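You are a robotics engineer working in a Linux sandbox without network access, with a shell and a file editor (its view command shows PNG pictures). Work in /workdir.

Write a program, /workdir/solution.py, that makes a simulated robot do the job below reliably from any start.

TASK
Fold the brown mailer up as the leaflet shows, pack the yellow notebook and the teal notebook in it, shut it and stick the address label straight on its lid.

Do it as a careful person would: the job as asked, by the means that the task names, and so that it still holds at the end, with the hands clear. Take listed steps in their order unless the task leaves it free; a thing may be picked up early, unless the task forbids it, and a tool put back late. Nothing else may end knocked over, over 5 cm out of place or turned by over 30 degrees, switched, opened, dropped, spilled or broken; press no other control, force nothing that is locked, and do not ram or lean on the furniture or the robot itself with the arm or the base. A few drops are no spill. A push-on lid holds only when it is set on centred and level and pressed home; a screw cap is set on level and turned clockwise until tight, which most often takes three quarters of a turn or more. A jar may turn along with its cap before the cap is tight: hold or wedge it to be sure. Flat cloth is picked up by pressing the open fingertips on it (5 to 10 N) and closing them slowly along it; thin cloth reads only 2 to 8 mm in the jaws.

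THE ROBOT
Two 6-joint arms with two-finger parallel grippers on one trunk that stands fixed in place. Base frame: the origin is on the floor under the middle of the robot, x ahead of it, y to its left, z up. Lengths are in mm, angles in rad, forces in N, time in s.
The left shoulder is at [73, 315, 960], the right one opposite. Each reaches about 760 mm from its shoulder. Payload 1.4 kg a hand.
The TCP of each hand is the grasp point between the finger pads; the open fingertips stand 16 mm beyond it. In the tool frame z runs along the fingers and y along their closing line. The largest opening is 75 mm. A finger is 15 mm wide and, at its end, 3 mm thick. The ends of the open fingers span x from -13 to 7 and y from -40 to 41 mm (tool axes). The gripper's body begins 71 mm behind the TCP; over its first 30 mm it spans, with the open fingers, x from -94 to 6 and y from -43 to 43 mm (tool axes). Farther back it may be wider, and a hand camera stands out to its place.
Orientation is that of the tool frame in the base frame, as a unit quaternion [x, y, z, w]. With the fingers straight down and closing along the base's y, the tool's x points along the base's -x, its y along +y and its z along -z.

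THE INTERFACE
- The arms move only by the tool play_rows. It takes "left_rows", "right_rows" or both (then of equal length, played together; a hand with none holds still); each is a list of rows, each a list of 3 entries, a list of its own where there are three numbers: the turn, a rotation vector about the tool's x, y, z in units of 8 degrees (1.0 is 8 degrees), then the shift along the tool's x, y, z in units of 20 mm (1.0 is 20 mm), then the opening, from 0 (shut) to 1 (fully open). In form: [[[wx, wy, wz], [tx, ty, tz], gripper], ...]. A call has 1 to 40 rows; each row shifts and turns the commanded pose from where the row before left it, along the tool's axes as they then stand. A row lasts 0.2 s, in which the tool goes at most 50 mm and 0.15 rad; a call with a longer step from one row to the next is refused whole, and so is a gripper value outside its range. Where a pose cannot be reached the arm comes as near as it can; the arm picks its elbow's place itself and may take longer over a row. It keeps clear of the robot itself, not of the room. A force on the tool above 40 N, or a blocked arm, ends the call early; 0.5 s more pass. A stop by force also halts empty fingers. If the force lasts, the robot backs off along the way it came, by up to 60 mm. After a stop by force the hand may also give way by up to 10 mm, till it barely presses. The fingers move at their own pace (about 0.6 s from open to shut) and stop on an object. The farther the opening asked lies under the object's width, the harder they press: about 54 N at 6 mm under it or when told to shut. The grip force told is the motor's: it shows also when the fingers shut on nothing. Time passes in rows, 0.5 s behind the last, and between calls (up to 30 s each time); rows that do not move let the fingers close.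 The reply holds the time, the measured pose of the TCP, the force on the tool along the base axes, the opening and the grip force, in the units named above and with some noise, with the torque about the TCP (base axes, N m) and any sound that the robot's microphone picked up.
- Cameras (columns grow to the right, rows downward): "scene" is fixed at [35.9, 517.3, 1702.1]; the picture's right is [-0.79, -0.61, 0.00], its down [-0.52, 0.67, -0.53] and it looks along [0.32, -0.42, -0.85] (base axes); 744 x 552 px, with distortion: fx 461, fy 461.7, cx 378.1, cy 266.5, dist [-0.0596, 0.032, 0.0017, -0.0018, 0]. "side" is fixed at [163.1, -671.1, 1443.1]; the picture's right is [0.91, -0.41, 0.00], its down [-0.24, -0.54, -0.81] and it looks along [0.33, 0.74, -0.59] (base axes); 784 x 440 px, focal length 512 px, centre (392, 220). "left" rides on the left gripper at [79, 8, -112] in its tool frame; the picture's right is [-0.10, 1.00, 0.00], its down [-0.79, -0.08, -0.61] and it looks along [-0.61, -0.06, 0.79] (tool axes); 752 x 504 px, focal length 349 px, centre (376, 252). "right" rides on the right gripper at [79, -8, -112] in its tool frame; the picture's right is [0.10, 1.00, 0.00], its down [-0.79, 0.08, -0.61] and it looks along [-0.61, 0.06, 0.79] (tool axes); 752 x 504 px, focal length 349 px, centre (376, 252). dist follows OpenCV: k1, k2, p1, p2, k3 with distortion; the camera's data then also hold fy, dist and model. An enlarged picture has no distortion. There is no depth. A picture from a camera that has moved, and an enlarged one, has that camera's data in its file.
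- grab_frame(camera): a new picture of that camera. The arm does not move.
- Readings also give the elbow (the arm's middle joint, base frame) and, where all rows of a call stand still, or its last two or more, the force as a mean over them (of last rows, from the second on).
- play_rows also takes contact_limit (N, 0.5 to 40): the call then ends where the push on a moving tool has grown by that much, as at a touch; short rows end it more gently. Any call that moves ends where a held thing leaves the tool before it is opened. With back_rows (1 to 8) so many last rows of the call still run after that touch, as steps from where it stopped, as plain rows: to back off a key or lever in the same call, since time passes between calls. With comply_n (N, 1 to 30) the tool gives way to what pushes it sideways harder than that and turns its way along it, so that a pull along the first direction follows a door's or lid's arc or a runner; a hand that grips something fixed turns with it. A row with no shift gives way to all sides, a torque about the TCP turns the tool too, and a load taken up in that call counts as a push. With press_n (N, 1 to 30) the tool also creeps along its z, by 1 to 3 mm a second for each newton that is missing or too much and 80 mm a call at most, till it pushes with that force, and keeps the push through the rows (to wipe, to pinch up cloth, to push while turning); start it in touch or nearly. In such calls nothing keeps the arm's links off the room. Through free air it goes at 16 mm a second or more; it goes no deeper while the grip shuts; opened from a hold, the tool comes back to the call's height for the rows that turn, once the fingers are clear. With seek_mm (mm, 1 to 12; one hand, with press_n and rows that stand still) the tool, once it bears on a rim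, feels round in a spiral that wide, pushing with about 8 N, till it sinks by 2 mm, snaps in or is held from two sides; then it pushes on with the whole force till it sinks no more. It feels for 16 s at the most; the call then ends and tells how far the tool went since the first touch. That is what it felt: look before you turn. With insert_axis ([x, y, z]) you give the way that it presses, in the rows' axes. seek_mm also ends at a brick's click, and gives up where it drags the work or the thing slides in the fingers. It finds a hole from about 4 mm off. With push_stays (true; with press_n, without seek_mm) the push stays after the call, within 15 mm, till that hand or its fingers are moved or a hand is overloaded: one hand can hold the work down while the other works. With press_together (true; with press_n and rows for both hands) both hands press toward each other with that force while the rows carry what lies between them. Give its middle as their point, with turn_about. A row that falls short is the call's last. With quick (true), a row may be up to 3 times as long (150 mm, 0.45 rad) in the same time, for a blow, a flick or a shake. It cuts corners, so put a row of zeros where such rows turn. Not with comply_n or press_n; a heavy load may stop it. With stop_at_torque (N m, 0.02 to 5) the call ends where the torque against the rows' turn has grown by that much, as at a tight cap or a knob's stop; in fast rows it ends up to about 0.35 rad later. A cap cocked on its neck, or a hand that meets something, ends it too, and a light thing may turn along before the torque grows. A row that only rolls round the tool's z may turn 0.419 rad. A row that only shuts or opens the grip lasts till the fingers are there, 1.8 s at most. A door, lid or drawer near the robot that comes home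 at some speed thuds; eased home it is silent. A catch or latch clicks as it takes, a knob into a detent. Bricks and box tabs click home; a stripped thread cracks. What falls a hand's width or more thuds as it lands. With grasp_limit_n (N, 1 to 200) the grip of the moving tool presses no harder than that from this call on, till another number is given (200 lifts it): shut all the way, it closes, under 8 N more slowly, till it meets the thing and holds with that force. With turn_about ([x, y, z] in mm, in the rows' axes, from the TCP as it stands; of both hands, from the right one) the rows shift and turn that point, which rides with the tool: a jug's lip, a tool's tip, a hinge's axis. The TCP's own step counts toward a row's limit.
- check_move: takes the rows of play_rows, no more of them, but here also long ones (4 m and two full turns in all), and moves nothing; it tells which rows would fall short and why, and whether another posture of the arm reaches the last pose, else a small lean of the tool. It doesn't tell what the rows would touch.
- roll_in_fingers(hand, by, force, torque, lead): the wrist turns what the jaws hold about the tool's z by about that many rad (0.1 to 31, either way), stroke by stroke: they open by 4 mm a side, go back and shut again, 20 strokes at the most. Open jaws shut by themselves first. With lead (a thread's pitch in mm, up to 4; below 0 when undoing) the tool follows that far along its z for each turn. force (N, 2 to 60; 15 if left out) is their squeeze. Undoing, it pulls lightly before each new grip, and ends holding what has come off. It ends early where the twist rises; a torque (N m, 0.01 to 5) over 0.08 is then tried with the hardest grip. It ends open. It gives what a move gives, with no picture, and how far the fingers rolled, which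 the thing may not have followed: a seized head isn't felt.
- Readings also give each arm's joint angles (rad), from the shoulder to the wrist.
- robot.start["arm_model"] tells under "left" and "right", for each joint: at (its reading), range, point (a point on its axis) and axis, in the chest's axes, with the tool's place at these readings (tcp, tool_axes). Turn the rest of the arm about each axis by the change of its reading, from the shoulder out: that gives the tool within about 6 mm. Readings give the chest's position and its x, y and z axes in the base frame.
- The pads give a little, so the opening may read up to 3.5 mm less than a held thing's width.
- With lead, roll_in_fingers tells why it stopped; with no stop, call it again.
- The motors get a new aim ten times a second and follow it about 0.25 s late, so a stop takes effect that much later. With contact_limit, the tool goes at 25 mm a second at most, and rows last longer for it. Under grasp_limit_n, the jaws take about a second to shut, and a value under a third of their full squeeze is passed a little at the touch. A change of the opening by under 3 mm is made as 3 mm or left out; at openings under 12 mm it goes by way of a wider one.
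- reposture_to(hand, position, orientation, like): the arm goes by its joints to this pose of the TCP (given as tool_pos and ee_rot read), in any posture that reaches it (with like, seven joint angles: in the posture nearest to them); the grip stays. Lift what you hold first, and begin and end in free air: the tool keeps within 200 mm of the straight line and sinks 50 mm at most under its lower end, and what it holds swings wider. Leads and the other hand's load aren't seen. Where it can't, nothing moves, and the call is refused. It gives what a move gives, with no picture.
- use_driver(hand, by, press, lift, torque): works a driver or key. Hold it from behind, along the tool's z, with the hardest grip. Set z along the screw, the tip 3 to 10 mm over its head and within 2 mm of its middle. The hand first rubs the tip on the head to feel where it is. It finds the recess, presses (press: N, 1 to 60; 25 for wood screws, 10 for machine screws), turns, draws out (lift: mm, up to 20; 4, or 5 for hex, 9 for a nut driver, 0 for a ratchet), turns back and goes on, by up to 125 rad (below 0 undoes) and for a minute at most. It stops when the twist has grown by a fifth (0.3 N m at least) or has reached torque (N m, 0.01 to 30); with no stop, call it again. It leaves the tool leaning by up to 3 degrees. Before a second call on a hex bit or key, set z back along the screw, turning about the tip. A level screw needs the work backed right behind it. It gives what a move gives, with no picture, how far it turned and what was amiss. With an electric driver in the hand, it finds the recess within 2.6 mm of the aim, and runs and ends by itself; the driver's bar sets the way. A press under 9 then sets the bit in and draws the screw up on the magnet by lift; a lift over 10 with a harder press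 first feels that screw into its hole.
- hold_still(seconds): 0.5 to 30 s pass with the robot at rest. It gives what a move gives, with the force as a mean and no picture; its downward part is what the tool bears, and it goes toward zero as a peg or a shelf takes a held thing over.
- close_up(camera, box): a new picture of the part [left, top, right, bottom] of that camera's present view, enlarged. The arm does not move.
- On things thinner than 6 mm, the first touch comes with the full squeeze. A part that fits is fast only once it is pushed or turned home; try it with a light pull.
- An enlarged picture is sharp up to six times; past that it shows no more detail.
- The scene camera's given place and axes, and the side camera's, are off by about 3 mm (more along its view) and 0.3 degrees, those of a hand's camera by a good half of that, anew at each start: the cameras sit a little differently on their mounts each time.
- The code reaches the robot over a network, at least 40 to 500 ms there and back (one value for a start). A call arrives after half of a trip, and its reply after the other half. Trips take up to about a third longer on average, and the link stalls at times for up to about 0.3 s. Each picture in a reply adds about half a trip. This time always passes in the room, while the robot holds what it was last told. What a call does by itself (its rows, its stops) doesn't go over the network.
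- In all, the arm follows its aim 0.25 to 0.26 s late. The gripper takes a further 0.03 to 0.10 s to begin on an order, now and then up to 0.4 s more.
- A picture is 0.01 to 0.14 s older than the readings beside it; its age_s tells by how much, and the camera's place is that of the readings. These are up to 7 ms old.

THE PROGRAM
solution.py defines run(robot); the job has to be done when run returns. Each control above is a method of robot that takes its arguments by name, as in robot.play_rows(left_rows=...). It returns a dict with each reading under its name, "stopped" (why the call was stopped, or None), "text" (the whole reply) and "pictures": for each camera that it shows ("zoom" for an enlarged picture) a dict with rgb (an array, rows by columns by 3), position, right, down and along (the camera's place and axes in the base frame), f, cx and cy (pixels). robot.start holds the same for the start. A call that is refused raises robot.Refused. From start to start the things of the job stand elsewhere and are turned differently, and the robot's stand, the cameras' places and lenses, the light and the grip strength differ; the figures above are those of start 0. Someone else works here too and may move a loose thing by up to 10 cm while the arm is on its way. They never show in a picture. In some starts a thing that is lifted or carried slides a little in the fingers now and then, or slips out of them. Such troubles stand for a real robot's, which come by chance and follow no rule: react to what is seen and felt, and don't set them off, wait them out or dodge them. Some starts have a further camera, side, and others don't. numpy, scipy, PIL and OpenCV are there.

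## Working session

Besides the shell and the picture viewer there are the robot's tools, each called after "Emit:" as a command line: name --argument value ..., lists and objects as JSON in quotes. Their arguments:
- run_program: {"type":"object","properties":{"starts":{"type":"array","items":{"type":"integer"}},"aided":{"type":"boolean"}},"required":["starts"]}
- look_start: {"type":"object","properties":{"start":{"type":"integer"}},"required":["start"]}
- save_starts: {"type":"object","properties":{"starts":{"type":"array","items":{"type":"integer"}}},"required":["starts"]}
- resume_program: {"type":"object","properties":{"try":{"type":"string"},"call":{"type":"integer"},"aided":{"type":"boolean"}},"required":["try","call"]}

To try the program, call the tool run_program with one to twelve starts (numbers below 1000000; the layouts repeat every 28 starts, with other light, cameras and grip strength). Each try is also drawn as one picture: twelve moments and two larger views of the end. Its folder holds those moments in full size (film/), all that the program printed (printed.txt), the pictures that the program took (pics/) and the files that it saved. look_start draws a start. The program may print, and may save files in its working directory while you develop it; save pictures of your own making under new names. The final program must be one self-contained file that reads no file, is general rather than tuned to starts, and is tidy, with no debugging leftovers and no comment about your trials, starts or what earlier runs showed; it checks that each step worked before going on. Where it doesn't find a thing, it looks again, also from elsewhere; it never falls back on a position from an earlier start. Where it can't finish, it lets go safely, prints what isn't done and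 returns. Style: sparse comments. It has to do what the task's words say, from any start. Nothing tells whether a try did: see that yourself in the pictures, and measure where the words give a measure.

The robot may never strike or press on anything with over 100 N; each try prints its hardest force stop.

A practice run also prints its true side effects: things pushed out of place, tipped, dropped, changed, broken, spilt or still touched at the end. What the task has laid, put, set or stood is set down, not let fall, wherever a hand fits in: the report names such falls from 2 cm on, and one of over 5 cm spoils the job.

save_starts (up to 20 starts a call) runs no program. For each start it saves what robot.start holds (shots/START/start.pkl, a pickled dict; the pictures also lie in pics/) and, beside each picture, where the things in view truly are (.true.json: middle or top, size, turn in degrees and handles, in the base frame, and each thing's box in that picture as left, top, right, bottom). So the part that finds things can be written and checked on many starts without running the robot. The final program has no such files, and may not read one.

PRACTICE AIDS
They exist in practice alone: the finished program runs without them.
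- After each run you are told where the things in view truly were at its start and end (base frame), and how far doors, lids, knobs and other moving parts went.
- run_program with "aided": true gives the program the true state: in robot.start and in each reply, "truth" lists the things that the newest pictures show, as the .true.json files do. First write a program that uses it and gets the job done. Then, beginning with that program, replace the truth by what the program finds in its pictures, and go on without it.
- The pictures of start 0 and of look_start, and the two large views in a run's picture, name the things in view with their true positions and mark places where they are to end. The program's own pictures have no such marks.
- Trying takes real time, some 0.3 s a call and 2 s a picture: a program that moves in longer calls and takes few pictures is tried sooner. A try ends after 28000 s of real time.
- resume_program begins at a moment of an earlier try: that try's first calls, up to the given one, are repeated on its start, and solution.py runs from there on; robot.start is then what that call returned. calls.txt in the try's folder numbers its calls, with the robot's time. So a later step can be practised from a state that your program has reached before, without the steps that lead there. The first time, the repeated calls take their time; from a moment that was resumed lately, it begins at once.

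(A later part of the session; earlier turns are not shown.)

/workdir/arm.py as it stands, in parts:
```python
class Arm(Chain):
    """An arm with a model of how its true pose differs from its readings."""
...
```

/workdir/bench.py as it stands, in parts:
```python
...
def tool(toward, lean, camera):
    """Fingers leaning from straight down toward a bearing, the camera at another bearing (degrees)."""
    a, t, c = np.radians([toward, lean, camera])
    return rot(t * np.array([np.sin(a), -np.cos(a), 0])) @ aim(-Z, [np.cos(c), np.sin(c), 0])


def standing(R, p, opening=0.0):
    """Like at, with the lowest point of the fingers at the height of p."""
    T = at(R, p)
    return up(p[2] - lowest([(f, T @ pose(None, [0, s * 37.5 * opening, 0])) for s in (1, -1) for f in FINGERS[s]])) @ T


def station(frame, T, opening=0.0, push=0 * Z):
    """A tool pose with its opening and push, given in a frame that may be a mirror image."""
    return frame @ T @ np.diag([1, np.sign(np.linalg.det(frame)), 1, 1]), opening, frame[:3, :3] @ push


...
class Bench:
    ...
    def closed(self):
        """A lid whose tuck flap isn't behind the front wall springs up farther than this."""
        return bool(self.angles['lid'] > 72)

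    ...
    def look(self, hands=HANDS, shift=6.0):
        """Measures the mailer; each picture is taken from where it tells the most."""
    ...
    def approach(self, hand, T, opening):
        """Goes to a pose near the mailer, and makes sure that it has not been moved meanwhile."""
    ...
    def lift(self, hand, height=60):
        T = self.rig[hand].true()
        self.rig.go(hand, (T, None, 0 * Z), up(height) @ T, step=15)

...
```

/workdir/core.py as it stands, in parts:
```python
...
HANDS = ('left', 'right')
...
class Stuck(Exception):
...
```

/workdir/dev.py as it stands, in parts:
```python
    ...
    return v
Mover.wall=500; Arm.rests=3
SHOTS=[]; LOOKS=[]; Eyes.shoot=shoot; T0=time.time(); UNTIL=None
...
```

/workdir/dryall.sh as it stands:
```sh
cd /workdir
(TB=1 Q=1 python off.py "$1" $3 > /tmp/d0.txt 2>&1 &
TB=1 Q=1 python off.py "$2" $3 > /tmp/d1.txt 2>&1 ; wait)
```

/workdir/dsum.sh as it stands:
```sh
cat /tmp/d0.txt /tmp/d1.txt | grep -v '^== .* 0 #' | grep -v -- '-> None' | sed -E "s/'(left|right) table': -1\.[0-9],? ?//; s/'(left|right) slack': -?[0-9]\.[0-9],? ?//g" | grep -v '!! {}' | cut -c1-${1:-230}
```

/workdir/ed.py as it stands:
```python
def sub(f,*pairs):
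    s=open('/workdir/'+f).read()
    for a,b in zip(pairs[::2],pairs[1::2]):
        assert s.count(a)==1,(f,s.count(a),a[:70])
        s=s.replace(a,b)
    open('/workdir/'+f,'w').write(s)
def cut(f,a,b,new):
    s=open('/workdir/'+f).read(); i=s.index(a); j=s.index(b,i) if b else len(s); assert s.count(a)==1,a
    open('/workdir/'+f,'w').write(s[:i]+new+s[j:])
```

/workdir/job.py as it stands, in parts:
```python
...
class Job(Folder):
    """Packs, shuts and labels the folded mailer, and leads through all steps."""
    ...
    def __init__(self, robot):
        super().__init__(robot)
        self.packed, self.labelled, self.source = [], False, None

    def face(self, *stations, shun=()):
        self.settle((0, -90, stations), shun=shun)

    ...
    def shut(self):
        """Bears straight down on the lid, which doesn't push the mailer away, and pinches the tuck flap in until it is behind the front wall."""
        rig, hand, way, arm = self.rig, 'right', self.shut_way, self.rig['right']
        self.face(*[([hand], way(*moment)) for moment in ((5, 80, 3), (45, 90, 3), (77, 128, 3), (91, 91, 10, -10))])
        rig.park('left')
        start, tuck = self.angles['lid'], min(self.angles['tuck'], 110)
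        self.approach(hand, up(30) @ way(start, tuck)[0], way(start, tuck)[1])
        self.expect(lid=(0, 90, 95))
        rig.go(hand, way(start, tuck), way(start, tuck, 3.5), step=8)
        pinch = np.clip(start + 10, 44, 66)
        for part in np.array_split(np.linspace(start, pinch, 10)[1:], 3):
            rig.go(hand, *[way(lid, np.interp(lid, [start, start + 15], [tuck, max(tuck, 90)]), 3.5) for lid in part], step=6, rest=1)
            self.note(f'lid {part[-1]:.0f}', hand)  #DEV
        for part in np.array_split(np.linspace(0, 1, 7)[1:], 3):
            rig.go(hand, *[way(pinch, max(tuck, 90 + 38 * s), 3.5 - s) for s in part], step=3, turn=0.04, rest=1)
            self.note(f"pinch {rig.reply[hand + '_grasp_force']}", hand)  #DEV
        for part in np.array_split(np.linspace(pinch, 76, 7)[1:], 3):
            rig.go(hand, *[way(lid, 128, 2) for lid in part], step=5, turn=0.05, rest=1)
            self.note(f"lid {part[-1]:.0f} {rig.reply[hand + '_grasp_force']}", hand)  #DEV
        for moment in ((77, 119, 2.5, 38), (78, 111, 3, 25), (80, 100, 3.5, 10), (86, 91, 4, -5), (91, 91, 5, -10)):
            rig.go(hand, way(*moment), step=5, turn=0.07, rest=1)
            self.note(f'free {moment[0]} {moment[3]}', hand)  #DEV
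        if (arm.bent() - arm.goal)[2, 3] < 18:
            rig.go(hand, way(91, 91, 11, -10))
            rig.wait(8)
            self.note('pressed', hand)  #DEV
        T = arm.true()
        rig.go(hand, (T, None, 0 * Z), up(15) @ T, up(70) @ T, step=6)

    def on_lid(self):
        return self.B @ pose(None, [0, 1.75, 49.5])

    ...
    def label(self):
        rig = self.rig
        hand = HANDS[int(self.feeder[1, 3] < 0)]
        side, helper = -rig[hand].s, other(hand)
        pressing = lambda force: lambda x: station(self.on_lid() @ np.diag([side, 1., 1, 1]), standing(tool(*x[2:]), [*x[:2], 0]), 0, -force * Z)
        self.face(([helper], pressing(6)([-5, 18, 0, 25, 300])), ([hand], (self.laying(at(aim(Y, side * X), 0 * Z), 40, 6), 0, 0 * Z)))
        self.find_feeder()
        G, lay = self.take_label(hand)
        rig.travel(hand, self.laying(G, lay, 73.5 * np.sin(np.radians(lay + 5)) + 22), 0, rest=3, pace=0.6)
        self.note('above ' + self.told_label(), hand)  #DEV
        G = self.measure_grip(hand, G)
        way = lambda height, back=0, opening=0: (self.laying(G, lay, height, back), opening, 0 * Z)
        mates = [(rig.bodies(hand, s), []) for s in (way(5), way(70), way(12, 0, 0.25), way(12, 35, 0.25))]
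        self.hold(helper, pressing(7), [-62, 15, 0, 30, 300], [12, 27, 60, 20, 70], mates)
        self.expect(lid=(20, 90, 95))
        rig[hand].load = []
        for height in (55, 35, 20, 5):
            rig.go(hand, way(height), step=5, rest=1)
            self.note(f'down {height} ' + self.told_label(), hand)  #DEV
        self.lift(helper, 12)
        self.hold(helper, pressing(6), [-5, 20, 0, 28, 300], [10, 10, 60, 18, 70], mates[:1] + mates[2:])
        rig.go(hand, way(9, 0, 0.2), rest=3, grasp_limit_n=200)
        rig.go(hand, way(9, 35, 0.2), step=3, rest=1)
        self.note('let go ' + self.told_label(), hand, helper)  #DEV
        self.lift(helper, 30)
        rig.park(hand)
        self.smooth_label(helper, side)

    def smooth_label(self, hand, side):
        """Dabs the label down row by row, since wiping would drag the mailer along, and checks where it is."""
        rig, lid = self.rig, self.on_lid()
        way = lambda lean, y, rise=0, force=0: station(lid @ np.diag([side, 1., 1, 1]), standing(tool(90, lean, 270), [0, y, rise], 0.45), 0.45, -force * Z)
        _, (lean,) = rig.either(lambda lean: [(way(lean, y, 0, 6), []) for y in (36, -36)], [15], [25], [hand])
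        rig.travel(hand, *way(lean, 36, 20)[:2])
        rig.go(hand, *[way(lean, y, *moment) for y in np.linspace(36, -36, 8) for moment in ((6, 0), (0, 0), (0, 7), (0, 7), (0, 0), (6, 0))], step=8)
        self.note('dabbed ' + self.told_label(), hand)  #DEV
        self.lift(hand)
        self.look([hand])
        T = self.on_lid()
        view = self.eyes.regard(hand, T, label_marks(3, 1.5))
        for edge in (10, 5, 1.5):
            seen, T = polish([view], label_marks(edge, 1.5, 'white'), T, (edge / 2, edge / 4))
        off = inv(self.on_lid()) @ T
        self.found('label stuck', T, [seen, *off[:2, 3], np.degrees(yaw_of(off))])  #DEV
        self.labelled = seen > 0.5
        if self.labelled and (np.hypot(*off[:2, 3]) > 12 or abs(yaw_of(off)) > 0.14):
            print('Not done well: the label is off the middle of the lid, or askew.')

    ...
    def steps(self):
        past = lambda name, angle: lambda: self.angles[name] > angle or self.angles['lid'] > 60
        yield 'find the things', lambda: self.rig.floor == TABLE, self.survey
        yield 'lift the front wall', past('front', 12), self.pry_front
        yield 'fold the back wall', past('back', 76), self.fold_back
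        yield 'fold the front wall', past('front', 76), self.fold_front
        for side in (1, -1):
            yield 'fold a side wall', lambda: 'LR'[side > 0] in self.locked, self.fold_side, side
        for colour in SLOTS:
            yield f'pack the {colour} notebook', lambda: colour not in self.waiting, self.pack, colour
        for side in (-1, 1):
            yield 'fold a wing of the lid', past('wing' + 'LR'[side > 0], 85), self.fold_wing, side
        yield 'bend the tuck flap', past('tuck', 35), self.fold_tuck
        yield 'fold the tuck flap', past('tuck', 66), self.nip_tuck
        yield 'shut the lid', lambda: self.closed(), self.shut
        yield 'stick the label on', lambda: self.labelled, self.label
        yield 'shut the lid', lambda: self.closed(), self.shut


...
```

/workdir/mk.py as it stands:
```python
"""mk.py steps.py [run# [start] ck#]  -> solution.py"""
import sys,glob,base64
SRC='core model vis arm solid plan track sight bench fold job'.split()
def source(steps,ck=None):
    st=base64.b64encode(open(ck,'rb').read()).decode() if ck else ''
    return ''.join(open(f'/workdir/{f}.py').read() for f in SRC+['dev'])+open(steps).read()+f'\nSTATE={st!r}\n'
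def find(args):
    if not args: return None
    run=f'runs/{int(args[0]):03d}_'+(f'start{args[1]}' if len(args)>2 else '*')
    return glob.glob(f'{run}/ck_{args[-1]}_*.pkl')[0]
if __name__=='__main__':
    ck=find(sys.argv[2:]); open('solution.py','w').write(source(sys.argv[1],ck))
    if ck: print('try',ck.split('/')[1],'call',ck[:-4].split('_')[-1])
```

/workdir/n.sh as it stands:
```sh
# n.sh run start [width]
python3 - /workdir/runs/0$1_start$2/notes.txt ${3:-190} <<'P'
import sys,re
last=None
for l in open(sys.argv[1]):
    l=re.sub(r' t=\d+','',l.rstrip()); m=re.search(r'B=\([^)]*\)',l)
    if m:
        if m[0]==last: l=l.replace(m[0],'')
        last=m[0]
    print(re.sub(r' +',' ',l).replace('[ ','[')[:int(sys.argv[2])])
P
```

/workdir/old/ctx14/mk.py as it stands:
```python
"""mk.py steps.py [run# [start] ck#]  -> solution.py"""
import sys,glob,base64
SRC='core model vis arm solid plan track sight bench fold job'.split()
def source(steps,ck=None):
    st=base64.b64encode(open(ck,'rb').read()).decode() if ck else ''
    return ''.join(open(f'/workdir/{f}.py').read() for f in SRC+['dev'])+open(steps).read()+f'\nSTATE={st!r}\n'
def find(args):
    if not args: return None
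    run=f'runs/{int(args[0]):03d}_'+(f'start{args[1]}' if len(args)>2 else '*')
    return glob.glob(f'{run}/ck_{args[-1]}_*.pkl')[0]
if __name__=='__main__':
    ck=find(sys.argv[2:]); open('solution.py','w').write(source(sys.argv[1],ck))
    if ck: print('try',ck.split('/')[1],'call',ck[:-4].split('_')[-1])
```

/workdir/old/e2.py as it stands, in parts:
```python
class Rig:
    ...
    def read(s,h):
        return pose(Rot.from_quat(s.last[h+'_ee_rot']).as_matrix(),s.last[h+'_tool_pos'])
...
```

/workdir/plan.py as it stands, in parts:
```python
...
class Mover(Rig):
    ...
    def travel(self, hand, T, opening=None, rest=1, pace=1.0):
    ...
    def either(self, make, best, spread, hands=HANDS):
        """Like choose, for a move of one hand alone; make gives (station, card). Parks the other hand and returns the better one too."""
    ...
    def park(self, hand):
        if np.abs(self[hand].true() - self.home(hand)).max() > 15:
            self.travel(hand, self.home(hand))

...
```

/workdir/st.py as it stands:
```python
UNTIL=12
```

Emit:
resume_program --try "063_start1" --call 523 --aided true

```text
start 1: the program ran to its end; ended at 1489 s after 44 calls; force stops 0; side effects: none; picture: runs/065_start1/film.png
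truly, at the start (base frame, mm): brown mailer middle [531.0, -132.0, 761.0], turned 33.0 degrees; yellow notebook middle [559.0, 272.0, 815.0], turned 180.0 degrees; brown mailer inside top [528.0, -129.0, 763.0], turned 33.0 degrees; teal notebook middle [555.0, 216.0, 815.0], turned 180.0 degrees; address label middle [431.0, -350.0, 835.0], turned -124.0 degrees; brown mailer left back ear middle [381.0, -128.0, 761.0], turned to 0.0 degrees (shut 90.0, open 0.0); brown mailer tuck flap middle [392.0, 79.0, 761.0], turned to -0.0 degrees (shut 90.0, open 0.0); brown mailer left lid wing middle [348.0, -44.0, 761.0], turned to 0.0 degrees (shut 90.0, open 0.0); brown mailer left inner wall middle [383.0, -229.0, 761.0], turned to 0.0 degrees (shut 90.0, open 0.0); brown mailer left wall top middle [405.0, -214.0, 761.0], turned to 0.0 degrees (shut 90.0, open 0.0); brown mailer left outer wall middle [428.0, -199.0, 761.0], turned to 0.0 degrees (shut 90.0, open 0.0); brown mailer lid middle [437.0, 11.0, 761.0], turned to -0.0 degrees (shut 90.0, open 0.0); brown mailer back wall middle [483.0, -60.0, 761.0], turned to -0.0 degrees (shut 90.0, open 0.0); brown mailer left front ear middle [475.0, -271.0, 761.0], turned to -0.0 degrees (shut 90.0, open 0.0); brown mailer right lid wing middle [523.0, 70.0, 761.0], turned to 0.0 degrees (shut 90.0, open 0.0); label feeder middle [464.0, -372.0, 797.0], turned -124.0 degrees
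truly, at the end (base frame, mm): brown mailer middle [411.0, -6.0, 761.0], turned -91.0 degrees; yellow notebook middle [424.0, -1.0, 774.0], turned -1.0 degrees; brown mailer inside top [415.0, -6.0, 763.0], turned -91.0 degrees; teal notebook middle [424.0, -6.0, 767.0], turned -1.0 degrees; address label middle [431.0, -350.0, 835.0], turned -124.0 degrees; label feeder middle [464.0, -372.0, 797.0], turned -124.0 degrees; brown mailer right wall top middle [410.0, -101.0, 810.0], turned to 80.3 degrees (shut 90.0, open 0.0); brown mailer right front ear middle [374.0, -100.0, 785.0], turned to 89.5 degrees (shut 90.0, open 0.0); brown mailer left wall top middle [412.0, 89.0, 810.0], turned to 80.6 degrees (shut 90.0, open 0.0); brown mailer right outer wall middle [409.0, -104.0, 786.0], turned to 89.5 degrees (shut 90.0, open 0.0); brown mailer right inner wall middle [410.0, -97.0, 787.0], turned to 98.7 degrees (shut 90.0, open 0.0); brown mailer right lid wing middle [408.0, -92.0, 790.0], turned to 92.1 degrees (shut 90.0, open 0.0); sample holder middle [557.0, 246.0, 776.0], turned -94.0 degrees; brown mailer left outer wall middle [412.0, 93.0, 786.0], turned to 89.5 degrees (shut 90.0, open 0.0); brown mailer left inner wall middle [412.0, 86.0, 787.0], turned to 98.5 degrees (shut 90.0, open 0.0); brown mailer right back ear middle [444.0, -101.0, 784.0], turned to 89.6 degrees (shut 90.0, open 0.0)
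truly, parts that move: brown mailer left back ear turns from 90 (shut) to 0 (open) degrees: 0 at the start, 0 to 89.5 on the way, 89.5 at the end; brown mailer tuck flap turns from 90 (shut) to 0 (open) degrees: -0 at the start, -0 to 141.5 on the way, 88.8 at the end; brown mailer left lid wing turns from 90 (shut) to 0 (open) degrees: 0 at the start, 0 to 90.2 on the way, 90.2 at the end; brown mailer left inner wall turns from 90 (shut) to 0 (open) degrees: 0 at the start, 0 to 98.5 on the way, 98.5 at the end; brown mailer left wall top turns from 90 (shut) to 0 (open) degrees: 0 at the start, 0 to 80.6 on the way, 80.6 at the end; brown mailer left outer wall turns from 90 (shut) to 0 (open) degrees: 0 at the start, 0 to 89.5 on the way, 89.5 at the end; brown mailer lid turns from 90 (shut) to 0 (open) degrees: -0 at the start, -0.9 to 90.7 on the way, 90.7 at the end; brown mailer back wall turns from 90 (shut) to 0 (open) degrees: -0 at the start, -0 to 91.6 on the way, 91.4 at the end
```

```bash
cd /workdir; bash n.sh 65 1 170
```

```text
== fold the tuck flap 0 #523 real=1 cpu=0
settle [403.9 -5.9 -90.8] 3 -> None -7 1
glance 112/127
arc #526 B=(404.3,-6.5,-90.9) tuck=112 lid=10 |r e=[3.1 -16.9 -12. ] F=[1. 1. -4.8] w=36
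 [527] stopped in r .. stopped in row 6 (right hand): the held thing left the tool; the commanded pose is now the measured one
arc #528 tuck=141 lid=6 |r e=[2.3 -9.6 -1.1] F=[-1.6 2.2 -6.6] w=21
resync right [0.8 2.4 -0.2]
resync left [-1.6 1.8 -2.3]
look q=0.84 n=582 lesi err: front-1.9 tuck-3.2 #535 B=(404.5,-6.6,-90.9) tuck=80 lid=-1
== shut the lid 0 #536 real=34 cpu=2
settle [404.6 -7.2 -91. ] 3 -> None -7 1
resync right [-1.1 -0.8 -1. ]
glance 88/93 y+1.5 tuck+2.3
lid 15 #542 B=(404.7,-6.5,-90.8) tuck=104 lid=9 back=91 |r e=[9. -3.3 -8.9] F=[-0.1 0. -3. ] w=42
lid 29 #543 lid=19 |r e=[6.9 6.6 -0. ] F=[-1. -0.6 -4.6] w=42
lid 44 #544 B=(404.5,-6.5,-91.0) tuck=95 lid=42 |r e=[6.1 -1.3 -1.6] F=[-0.5 0.1 -3.5] w=42
pinch 0.2 #545 B=(404.3,-6.5,-90.9) tuck=106 lid=46 |r e=[6.8 -3.8 -4.2] F=[-0.1 0.5 -2.8] w=34
pinch 2.5 #546 tuck=113 lid=47 |r e=[7.1 -7.1 -5.1] F=[-0.3 1.1 -2.8] w=26
 [547] stopped in r .. stopped in row 5 (right hand): the held thing left the tool; the commanded pose is now the measured one
pinch 4.1 #548 tuck=125 |r e=[7. -8.6 -4.6] F=[-0.9 1.1 -2.6] w=20
lid 55 3.9 #549 tuck=124 lid=58 |r e=[7.6 -7.8 -5.9] F=[-1. 2. -3.4] w=20
lid 65 4.7 #550 B=(405.6,-5.5,-91.0) tuck=123 lid=69 |r e=[6. -6. -7.9] F=[-0.8 1.8 -2.6] w=20
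lid 76 4.6 #551 B=(406.2,-5.5,-90.8) lid=79 |r e=[5.6 -3.2 -6.8] F=[-0.8 0.7 -0.6] w=20
free 77 38 #552 B=(406.6,-5.5,-91.0) tuck=105 |r e=[5.1 -4. -6.9] F=[-0.3 -0.2 -2. ] w=24
free 78 25 #553 tuck=98 lid=80 |r e=[4.8 -3.7 -6.9] F=[-0.3 -0.7 -1.9] w=27
free 80 10 #554 lid=81 |r e=[4.2 -1.6 -5.5] F=[-0.2 -1.2 -1.6] w=30
free 86 -5 #555 tuck=92 lid=87 front=89 |r e=[4.1 -0.7 -5. ] F=[-0.6 -0.7 -2.5] w=33
free 91 -10 #556 tuck=89 lid=91 |r e=[4.2 -0.4 -2.3] F=[-0.9 -0.2 -5.6] w=33
pressed #558 B=(406.5,-5.5,-91.0) |r e=[4.3 -0.3 -3.7] F=[-0.5 -0.4 -10.2] w=33
resync right [1.1 1.5 1.4]
resync right [-2.2 -2. -1.6]
look q=0.84 n=339 risi err: lid-4.7 #565 
resync right [1.3 0.4 1.4]
== END 0 #567 real=108 cpu=3
L[343.6 25.8 73.5] yaw-33 tilt0[0.3 12.7 5.5] tilt180[-4.7 12.7 12.5] tilt180 #567 B=(406.6,-5.6,-90.9)
```

```bash
cd /workdir; cat > /tmp/e.py <<'E'
import sys; sys.path.insert(0,'/workdir')
from ed import *
sub('job.py',"""        for part in np.array_split(np.linspace(pinch, 76, 7)[1:], 3):""","""        if rig.reply[hand + '_grasp_force'] < 0.8:
            raise Stuck('the tuck flap has slipped out of the fingers')
        for part in np.array_split(np.linspace(pinch, 76, 7)[1:], 3):""")
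sub('job.py',"""        self.lift(helper, 30)
        rig.park(hand)
        self.smooth_label(helper, side)

    def smooth_label(self, hand, side):
""","""        self.laid = True
        self.lift(helper, 30)

    def smooth_label(self):
""")
sub('job.py',"""        rig, lid = self.rig, self.on_lid()
        way = lambda lean, y, rise=0, force=0: station(lid @ np.diag([side, 1., 1, 1]), standing(tool(90, lean, 270), [0, y, rise], 0.45), 0.45, -force * Z)
        _, (lean,) = rig.either(lambda lean: [(way(lean, y, 0, 6), []) for y in (36, -36)], [15], [25], [hand])
        rig.travel(hand, *way(lean, 36, 20)[:2])
""","""        rig = self.rig
        way = lambda lean, y, rise=0, force=0: station(self.on_lid(), standing(tool(90, lean, 270), [0, y, rise], 0.45), 0.45, -force * Z)
        self.face(*[(HANDS, way(15, y, 0, 6)) for y in (36, -36)])
        hand, (lean,) = rig.either(lambda lean: [(way(lean, y, 0, 6), []) for y in (36, -36)], [15], [25])
        self.approach(hand, *way(lean, 36, 20)[:2])
""")
sub('job.py',"""        self.lift(hand)
        self.look([hand])
        T = self.on_lid()
""","""        self.lift(hand)
        T = self.on_lid()
""")
sub('job.py',"self.packed, self.labelled, self.source = [], False, None","self.packed, self.source, self.laid, self.labelled = [], None, False, False")
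sub('job.py',"""        yield 'stick the label on', lambda: self.labelled, self.label
""","""        yield 'stick the label on', lambda: self.laid, self.label
        yield 'shut the lid', lambda: self.closed(), self.shut
        yield 'smooth the label down', lambda: self.labelled, self.smooth_label
""")
s=open('job.py').read().replace("lambda: self.closed()","self.closed"); open('job.py','w').write(s)
sub('dev.py',"Mover.wall=500; Arm.rests=3","Mover.wall=500; Arm.rests=3; Job.laid=False")
E
python /tmp/e.py; : > st.py; bash dryall.sh "1,13" "20,27"; bash dsum.sh 200 | grep -E '####|!!|STUCK|Trace|Error|Trying' | cut -c1-150; python mk.py st.py
```

```text
######## 1
Trying again to shut the lid: the tuck flap has slipped out of the fingers.
STUCK  
######## 13
Trying again to shut the lid: the tuck flap has slipped out of the fingers.
STUCK  
######## 20
Trying again to shut the lid: the tuck flap has slipped out of the fingers.
STUCK  
######## 27
Trying again to shut the lid: the tuck flap has slipped out of the fingers.
STUCK  
```

```bash
cd /workdir; grep -n "grasp_force" off.py; sed -i -E "s/(_grasp_force'\]?\s*[:=]\s*)0(\.0?)?/\13./" off.py; grep -n "grasp_force" off.py;  bash dryall.sh "1,13" "20,27"; bash dsum.sh 200 | grep -E '####|!!|STUCK|Trace|Error|Trying' | cut -c1-150
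```

```text
######## 1
Trying again to shut the lid: the tuck flap has slipped out of the fingers.
STUCK  
######## 13
Trying again to shut the lid: the tuck flap has slipped out of the fingers.
STUCK  
######## 20
Trying again to shut the lid: the tuck flap has slipped out of the fingers.
STUCK  
######## 27
Trying again to shut the lid: the tuck flap has slipped out of the fingers.
STUCK  
```

```bash
cd /workdir; cat off.py | head -70
```

```text
"""off.py layouts [last step] : dry run with true places; env F = slice of frames to draw, V = views, Q = quiet"""
import sys,os,pickle,glob,json,mk,builtins,ut
from draw import *
exec(mk.source('st.py',None)); print=builtins.print
Arm.bent=lambda a:a.goal if a.goal is not None else a.true()
class Fake:
    Refused=Exception
    def __init__(s,start): s.start=start; s.r=dict(start,stopped=None,text=''); s.r.pop('truth',None); s.T={}; s.n=0; s.truth={}
    def play_rows(s,**k):
        r=s.r=dict(s.r); s.n+=1
        for h in HANDS:
            T=s.T.setdefault(h,Chain(h).fk(np.delete(r[h+'_joint angles'],2)))
            for w,t,g in k.get(h+'_rows',[]):
                if np.linalg.norm(t)*20>50.01 or np.linalg.norm(w)*np.radians(8)>.1501: print('  !! ROW TOO LONG',h)
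                if not 0<=g<=1: print('  !! BAD OPENING',g)
                T=T@pose(rot(np.radians(8)*np.array(w)),20*np.array(t)); r[h+'_gripper_width']=75*g
            s.T[h]=T; r[h+'_joint angles']=np.insert(PL[h][0] if h in PL else Chain(h).ik(T)[0],2,0)
        r['heard']='click'; r['t']+=.7+.2*len(k.get('left_rows') or k.get('right_rows')); return r
    def hold_still(s,seconds): s.r['t']+=seconds; return s.r
JOB=[]; PL={}; CM={}; WORST={}; BAD={}; FILM=[]
_drive=Rig.drive
def drive(rig,plans,*a,**k):
    for h in HANDS: PL.setdefault(h,(rig[h].q,rig[h].grip))
    n=len(next(iter(plans.values())))
    for i in range((n-1)%2,n,2):
        for h in plans: PL[h]=plans[h][i][:2]
        S={h:rig.body(h,*PL[h]) for h in HANDS}
        for h in plans: CM[h]=rig[h].command(plans[h][i][0],plans[h][i][2],0)
        C={h:hand_solids(rig[h],CM.get(h,rig[h].cmd),PL[h][1],whole=True) for h in HANDS}
        v={'hands':(gap(S['left'],S['right'],9),5),'cmd hands':(gap(C['left'],C['right'],9),3),'cmd stand':(min(gap(C[h][:17],STAND,9) for h in plans),3),'cmd margin':(min(100*rig[h].margin(CM[h]) for h in plans),1)}
        for h in plans:
            v.update({f'{h} {n}':(gap(S[h][:17],p,9),2) for n,p in rig.things.items() if n!='mailer'})
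            v.update({h+' wall':(rig.wall-corners(S[h])[:,1].max(),-1.5),h+' table':(lowest(S[h])-760,-.9),h+' slack':(100*rig[h].slack(rig[h].true(PL[h][0]+rig[h].sag(PL[h][0]))),2)})
        for n,(x,lim) in v.items():
            if x<lim:
                if x<WORST.get(n,99): BAD[n]=(S,rig.things.get('mailer',[]))
                WORST[n]=round(float(min(x,WORST.get(n,99))),1)
    return _drive(rig,plans,*a,**k)
Rig.drive=drive
def note(s,tag,*h):
    if WORST: print('   ',tag,'!!',WORST); WORST.clear()
    if tag!='end': FILM.append((tag,{h:s.rig.body(h) for h in HANDS},s.rig.things['mailer']+s.rig.things['holder']+s.rig.things['feeder'],s.B))
def shot(tag,S,M,B,view): return draw([(S['left'][:17]+S['left'][20:],(200,120,90)),(S['right'][:17]+S['right'][20:],(110,190,110)),(M,(110,160,215))],B,view,title=tag)
def why(rig,hand,station,mate,card):
    a=rig[hand]; T=inv(a.stand(a.errors))@station[0]; q=a.ik(T)[0]-a.errors[:6]; m=np.minimum(q-a.LO,a.HI-q)
    real,told=rig.bodies(hand,station)
    v={f'j{m.argmin()+1}':100*m.min(),'reach':100*(q[2]-.55) if a.ik(T)[1]<0 else -31-a.ik(T)[1]}
    v.update({n:gap(real[:17]+real[20:],p) for n,p in rig.things.items() if n!='mailer'})
    v.update(mate=gap(real[:17]+real[20:],mate[0]),cmdmate=gap(told[:19],mate[1][:19]),cmdstand=gap(told[:17],STAND),self=gap(told[:13],told[17:20]),table=lowest(real[8:17])-755,wall=rig.wall-corners(real)[:,1].max(),
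        twist=200*(.42-np.linalg.norm(rotvec(real[8][1][:3,:3].T@told[8][1][:3,:3]))))
    if station[2][2]<-3: v['rim']=apply(station[0],TIP)[0]-rig.rim-6
    for c in card: v['card '+[k for k in CARD if CARD[k] is c[0]][0]]=5+2*gap(real[:17],[c])
    return {k:round(float(x)) for k,x in v.items() if x<9}
_fit=Mover.fit
def fit(rig,hand,make,best,spread):
    mark,x=_fit(rig,hand,make,best,spread)
    w=[why(rig,hand,*m) for m in make(*x)]
    if any(w): print('    why',hand,x,w)
    return mark,x
_way=Mover.way_to
def way_to(rig,hand,T,opening,margin=14.,n=0):
    t=time.time(); w=_way(rig,hand,T,opening,margin,n)
    if w is None:
        a=rig[hand]; out=[]
        for q in (a.q,a.joints_for(T)):
            p=rig.body(hand,q,opening); m=p[:17]+p[20:]
            v={n:gap(m,x) for n,x in rig.things.items()}; v.update(mate=gap(m,rig.body(other(hand))),own=gap(p[:13],p[17:20]),floor=lowest(m)-rig.floor,depth=rig.depth-corners(m)[:,0].max())
            out.append((np.round(q,2).tolist(),{k:round(x) for k,x in v.items() if x<20}))
        print('    no way',hand,margin,round(time.time()-t),*out); BAD['way']=({hand:rig.body(hand,a.joints_for(T),opening),other(hand):rig.body(other(hand))},sum(rig.things.values(),[]))
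    return w
```

```bash
cd /workdir; sed -i "s/r\['heard'\]='click';/r['heard']='click'; r['right_grasp_force']=3;/" off.py;  bash dryall.sh "1,13" "20,27"; bash dsum.sh 200 | grep -E '####|!!|STUCK|Trace|Error|Trying' | cut -c1-150; python mk.py st.py
```

```text
######## 1
######## 13
######## 20
######## 27
```

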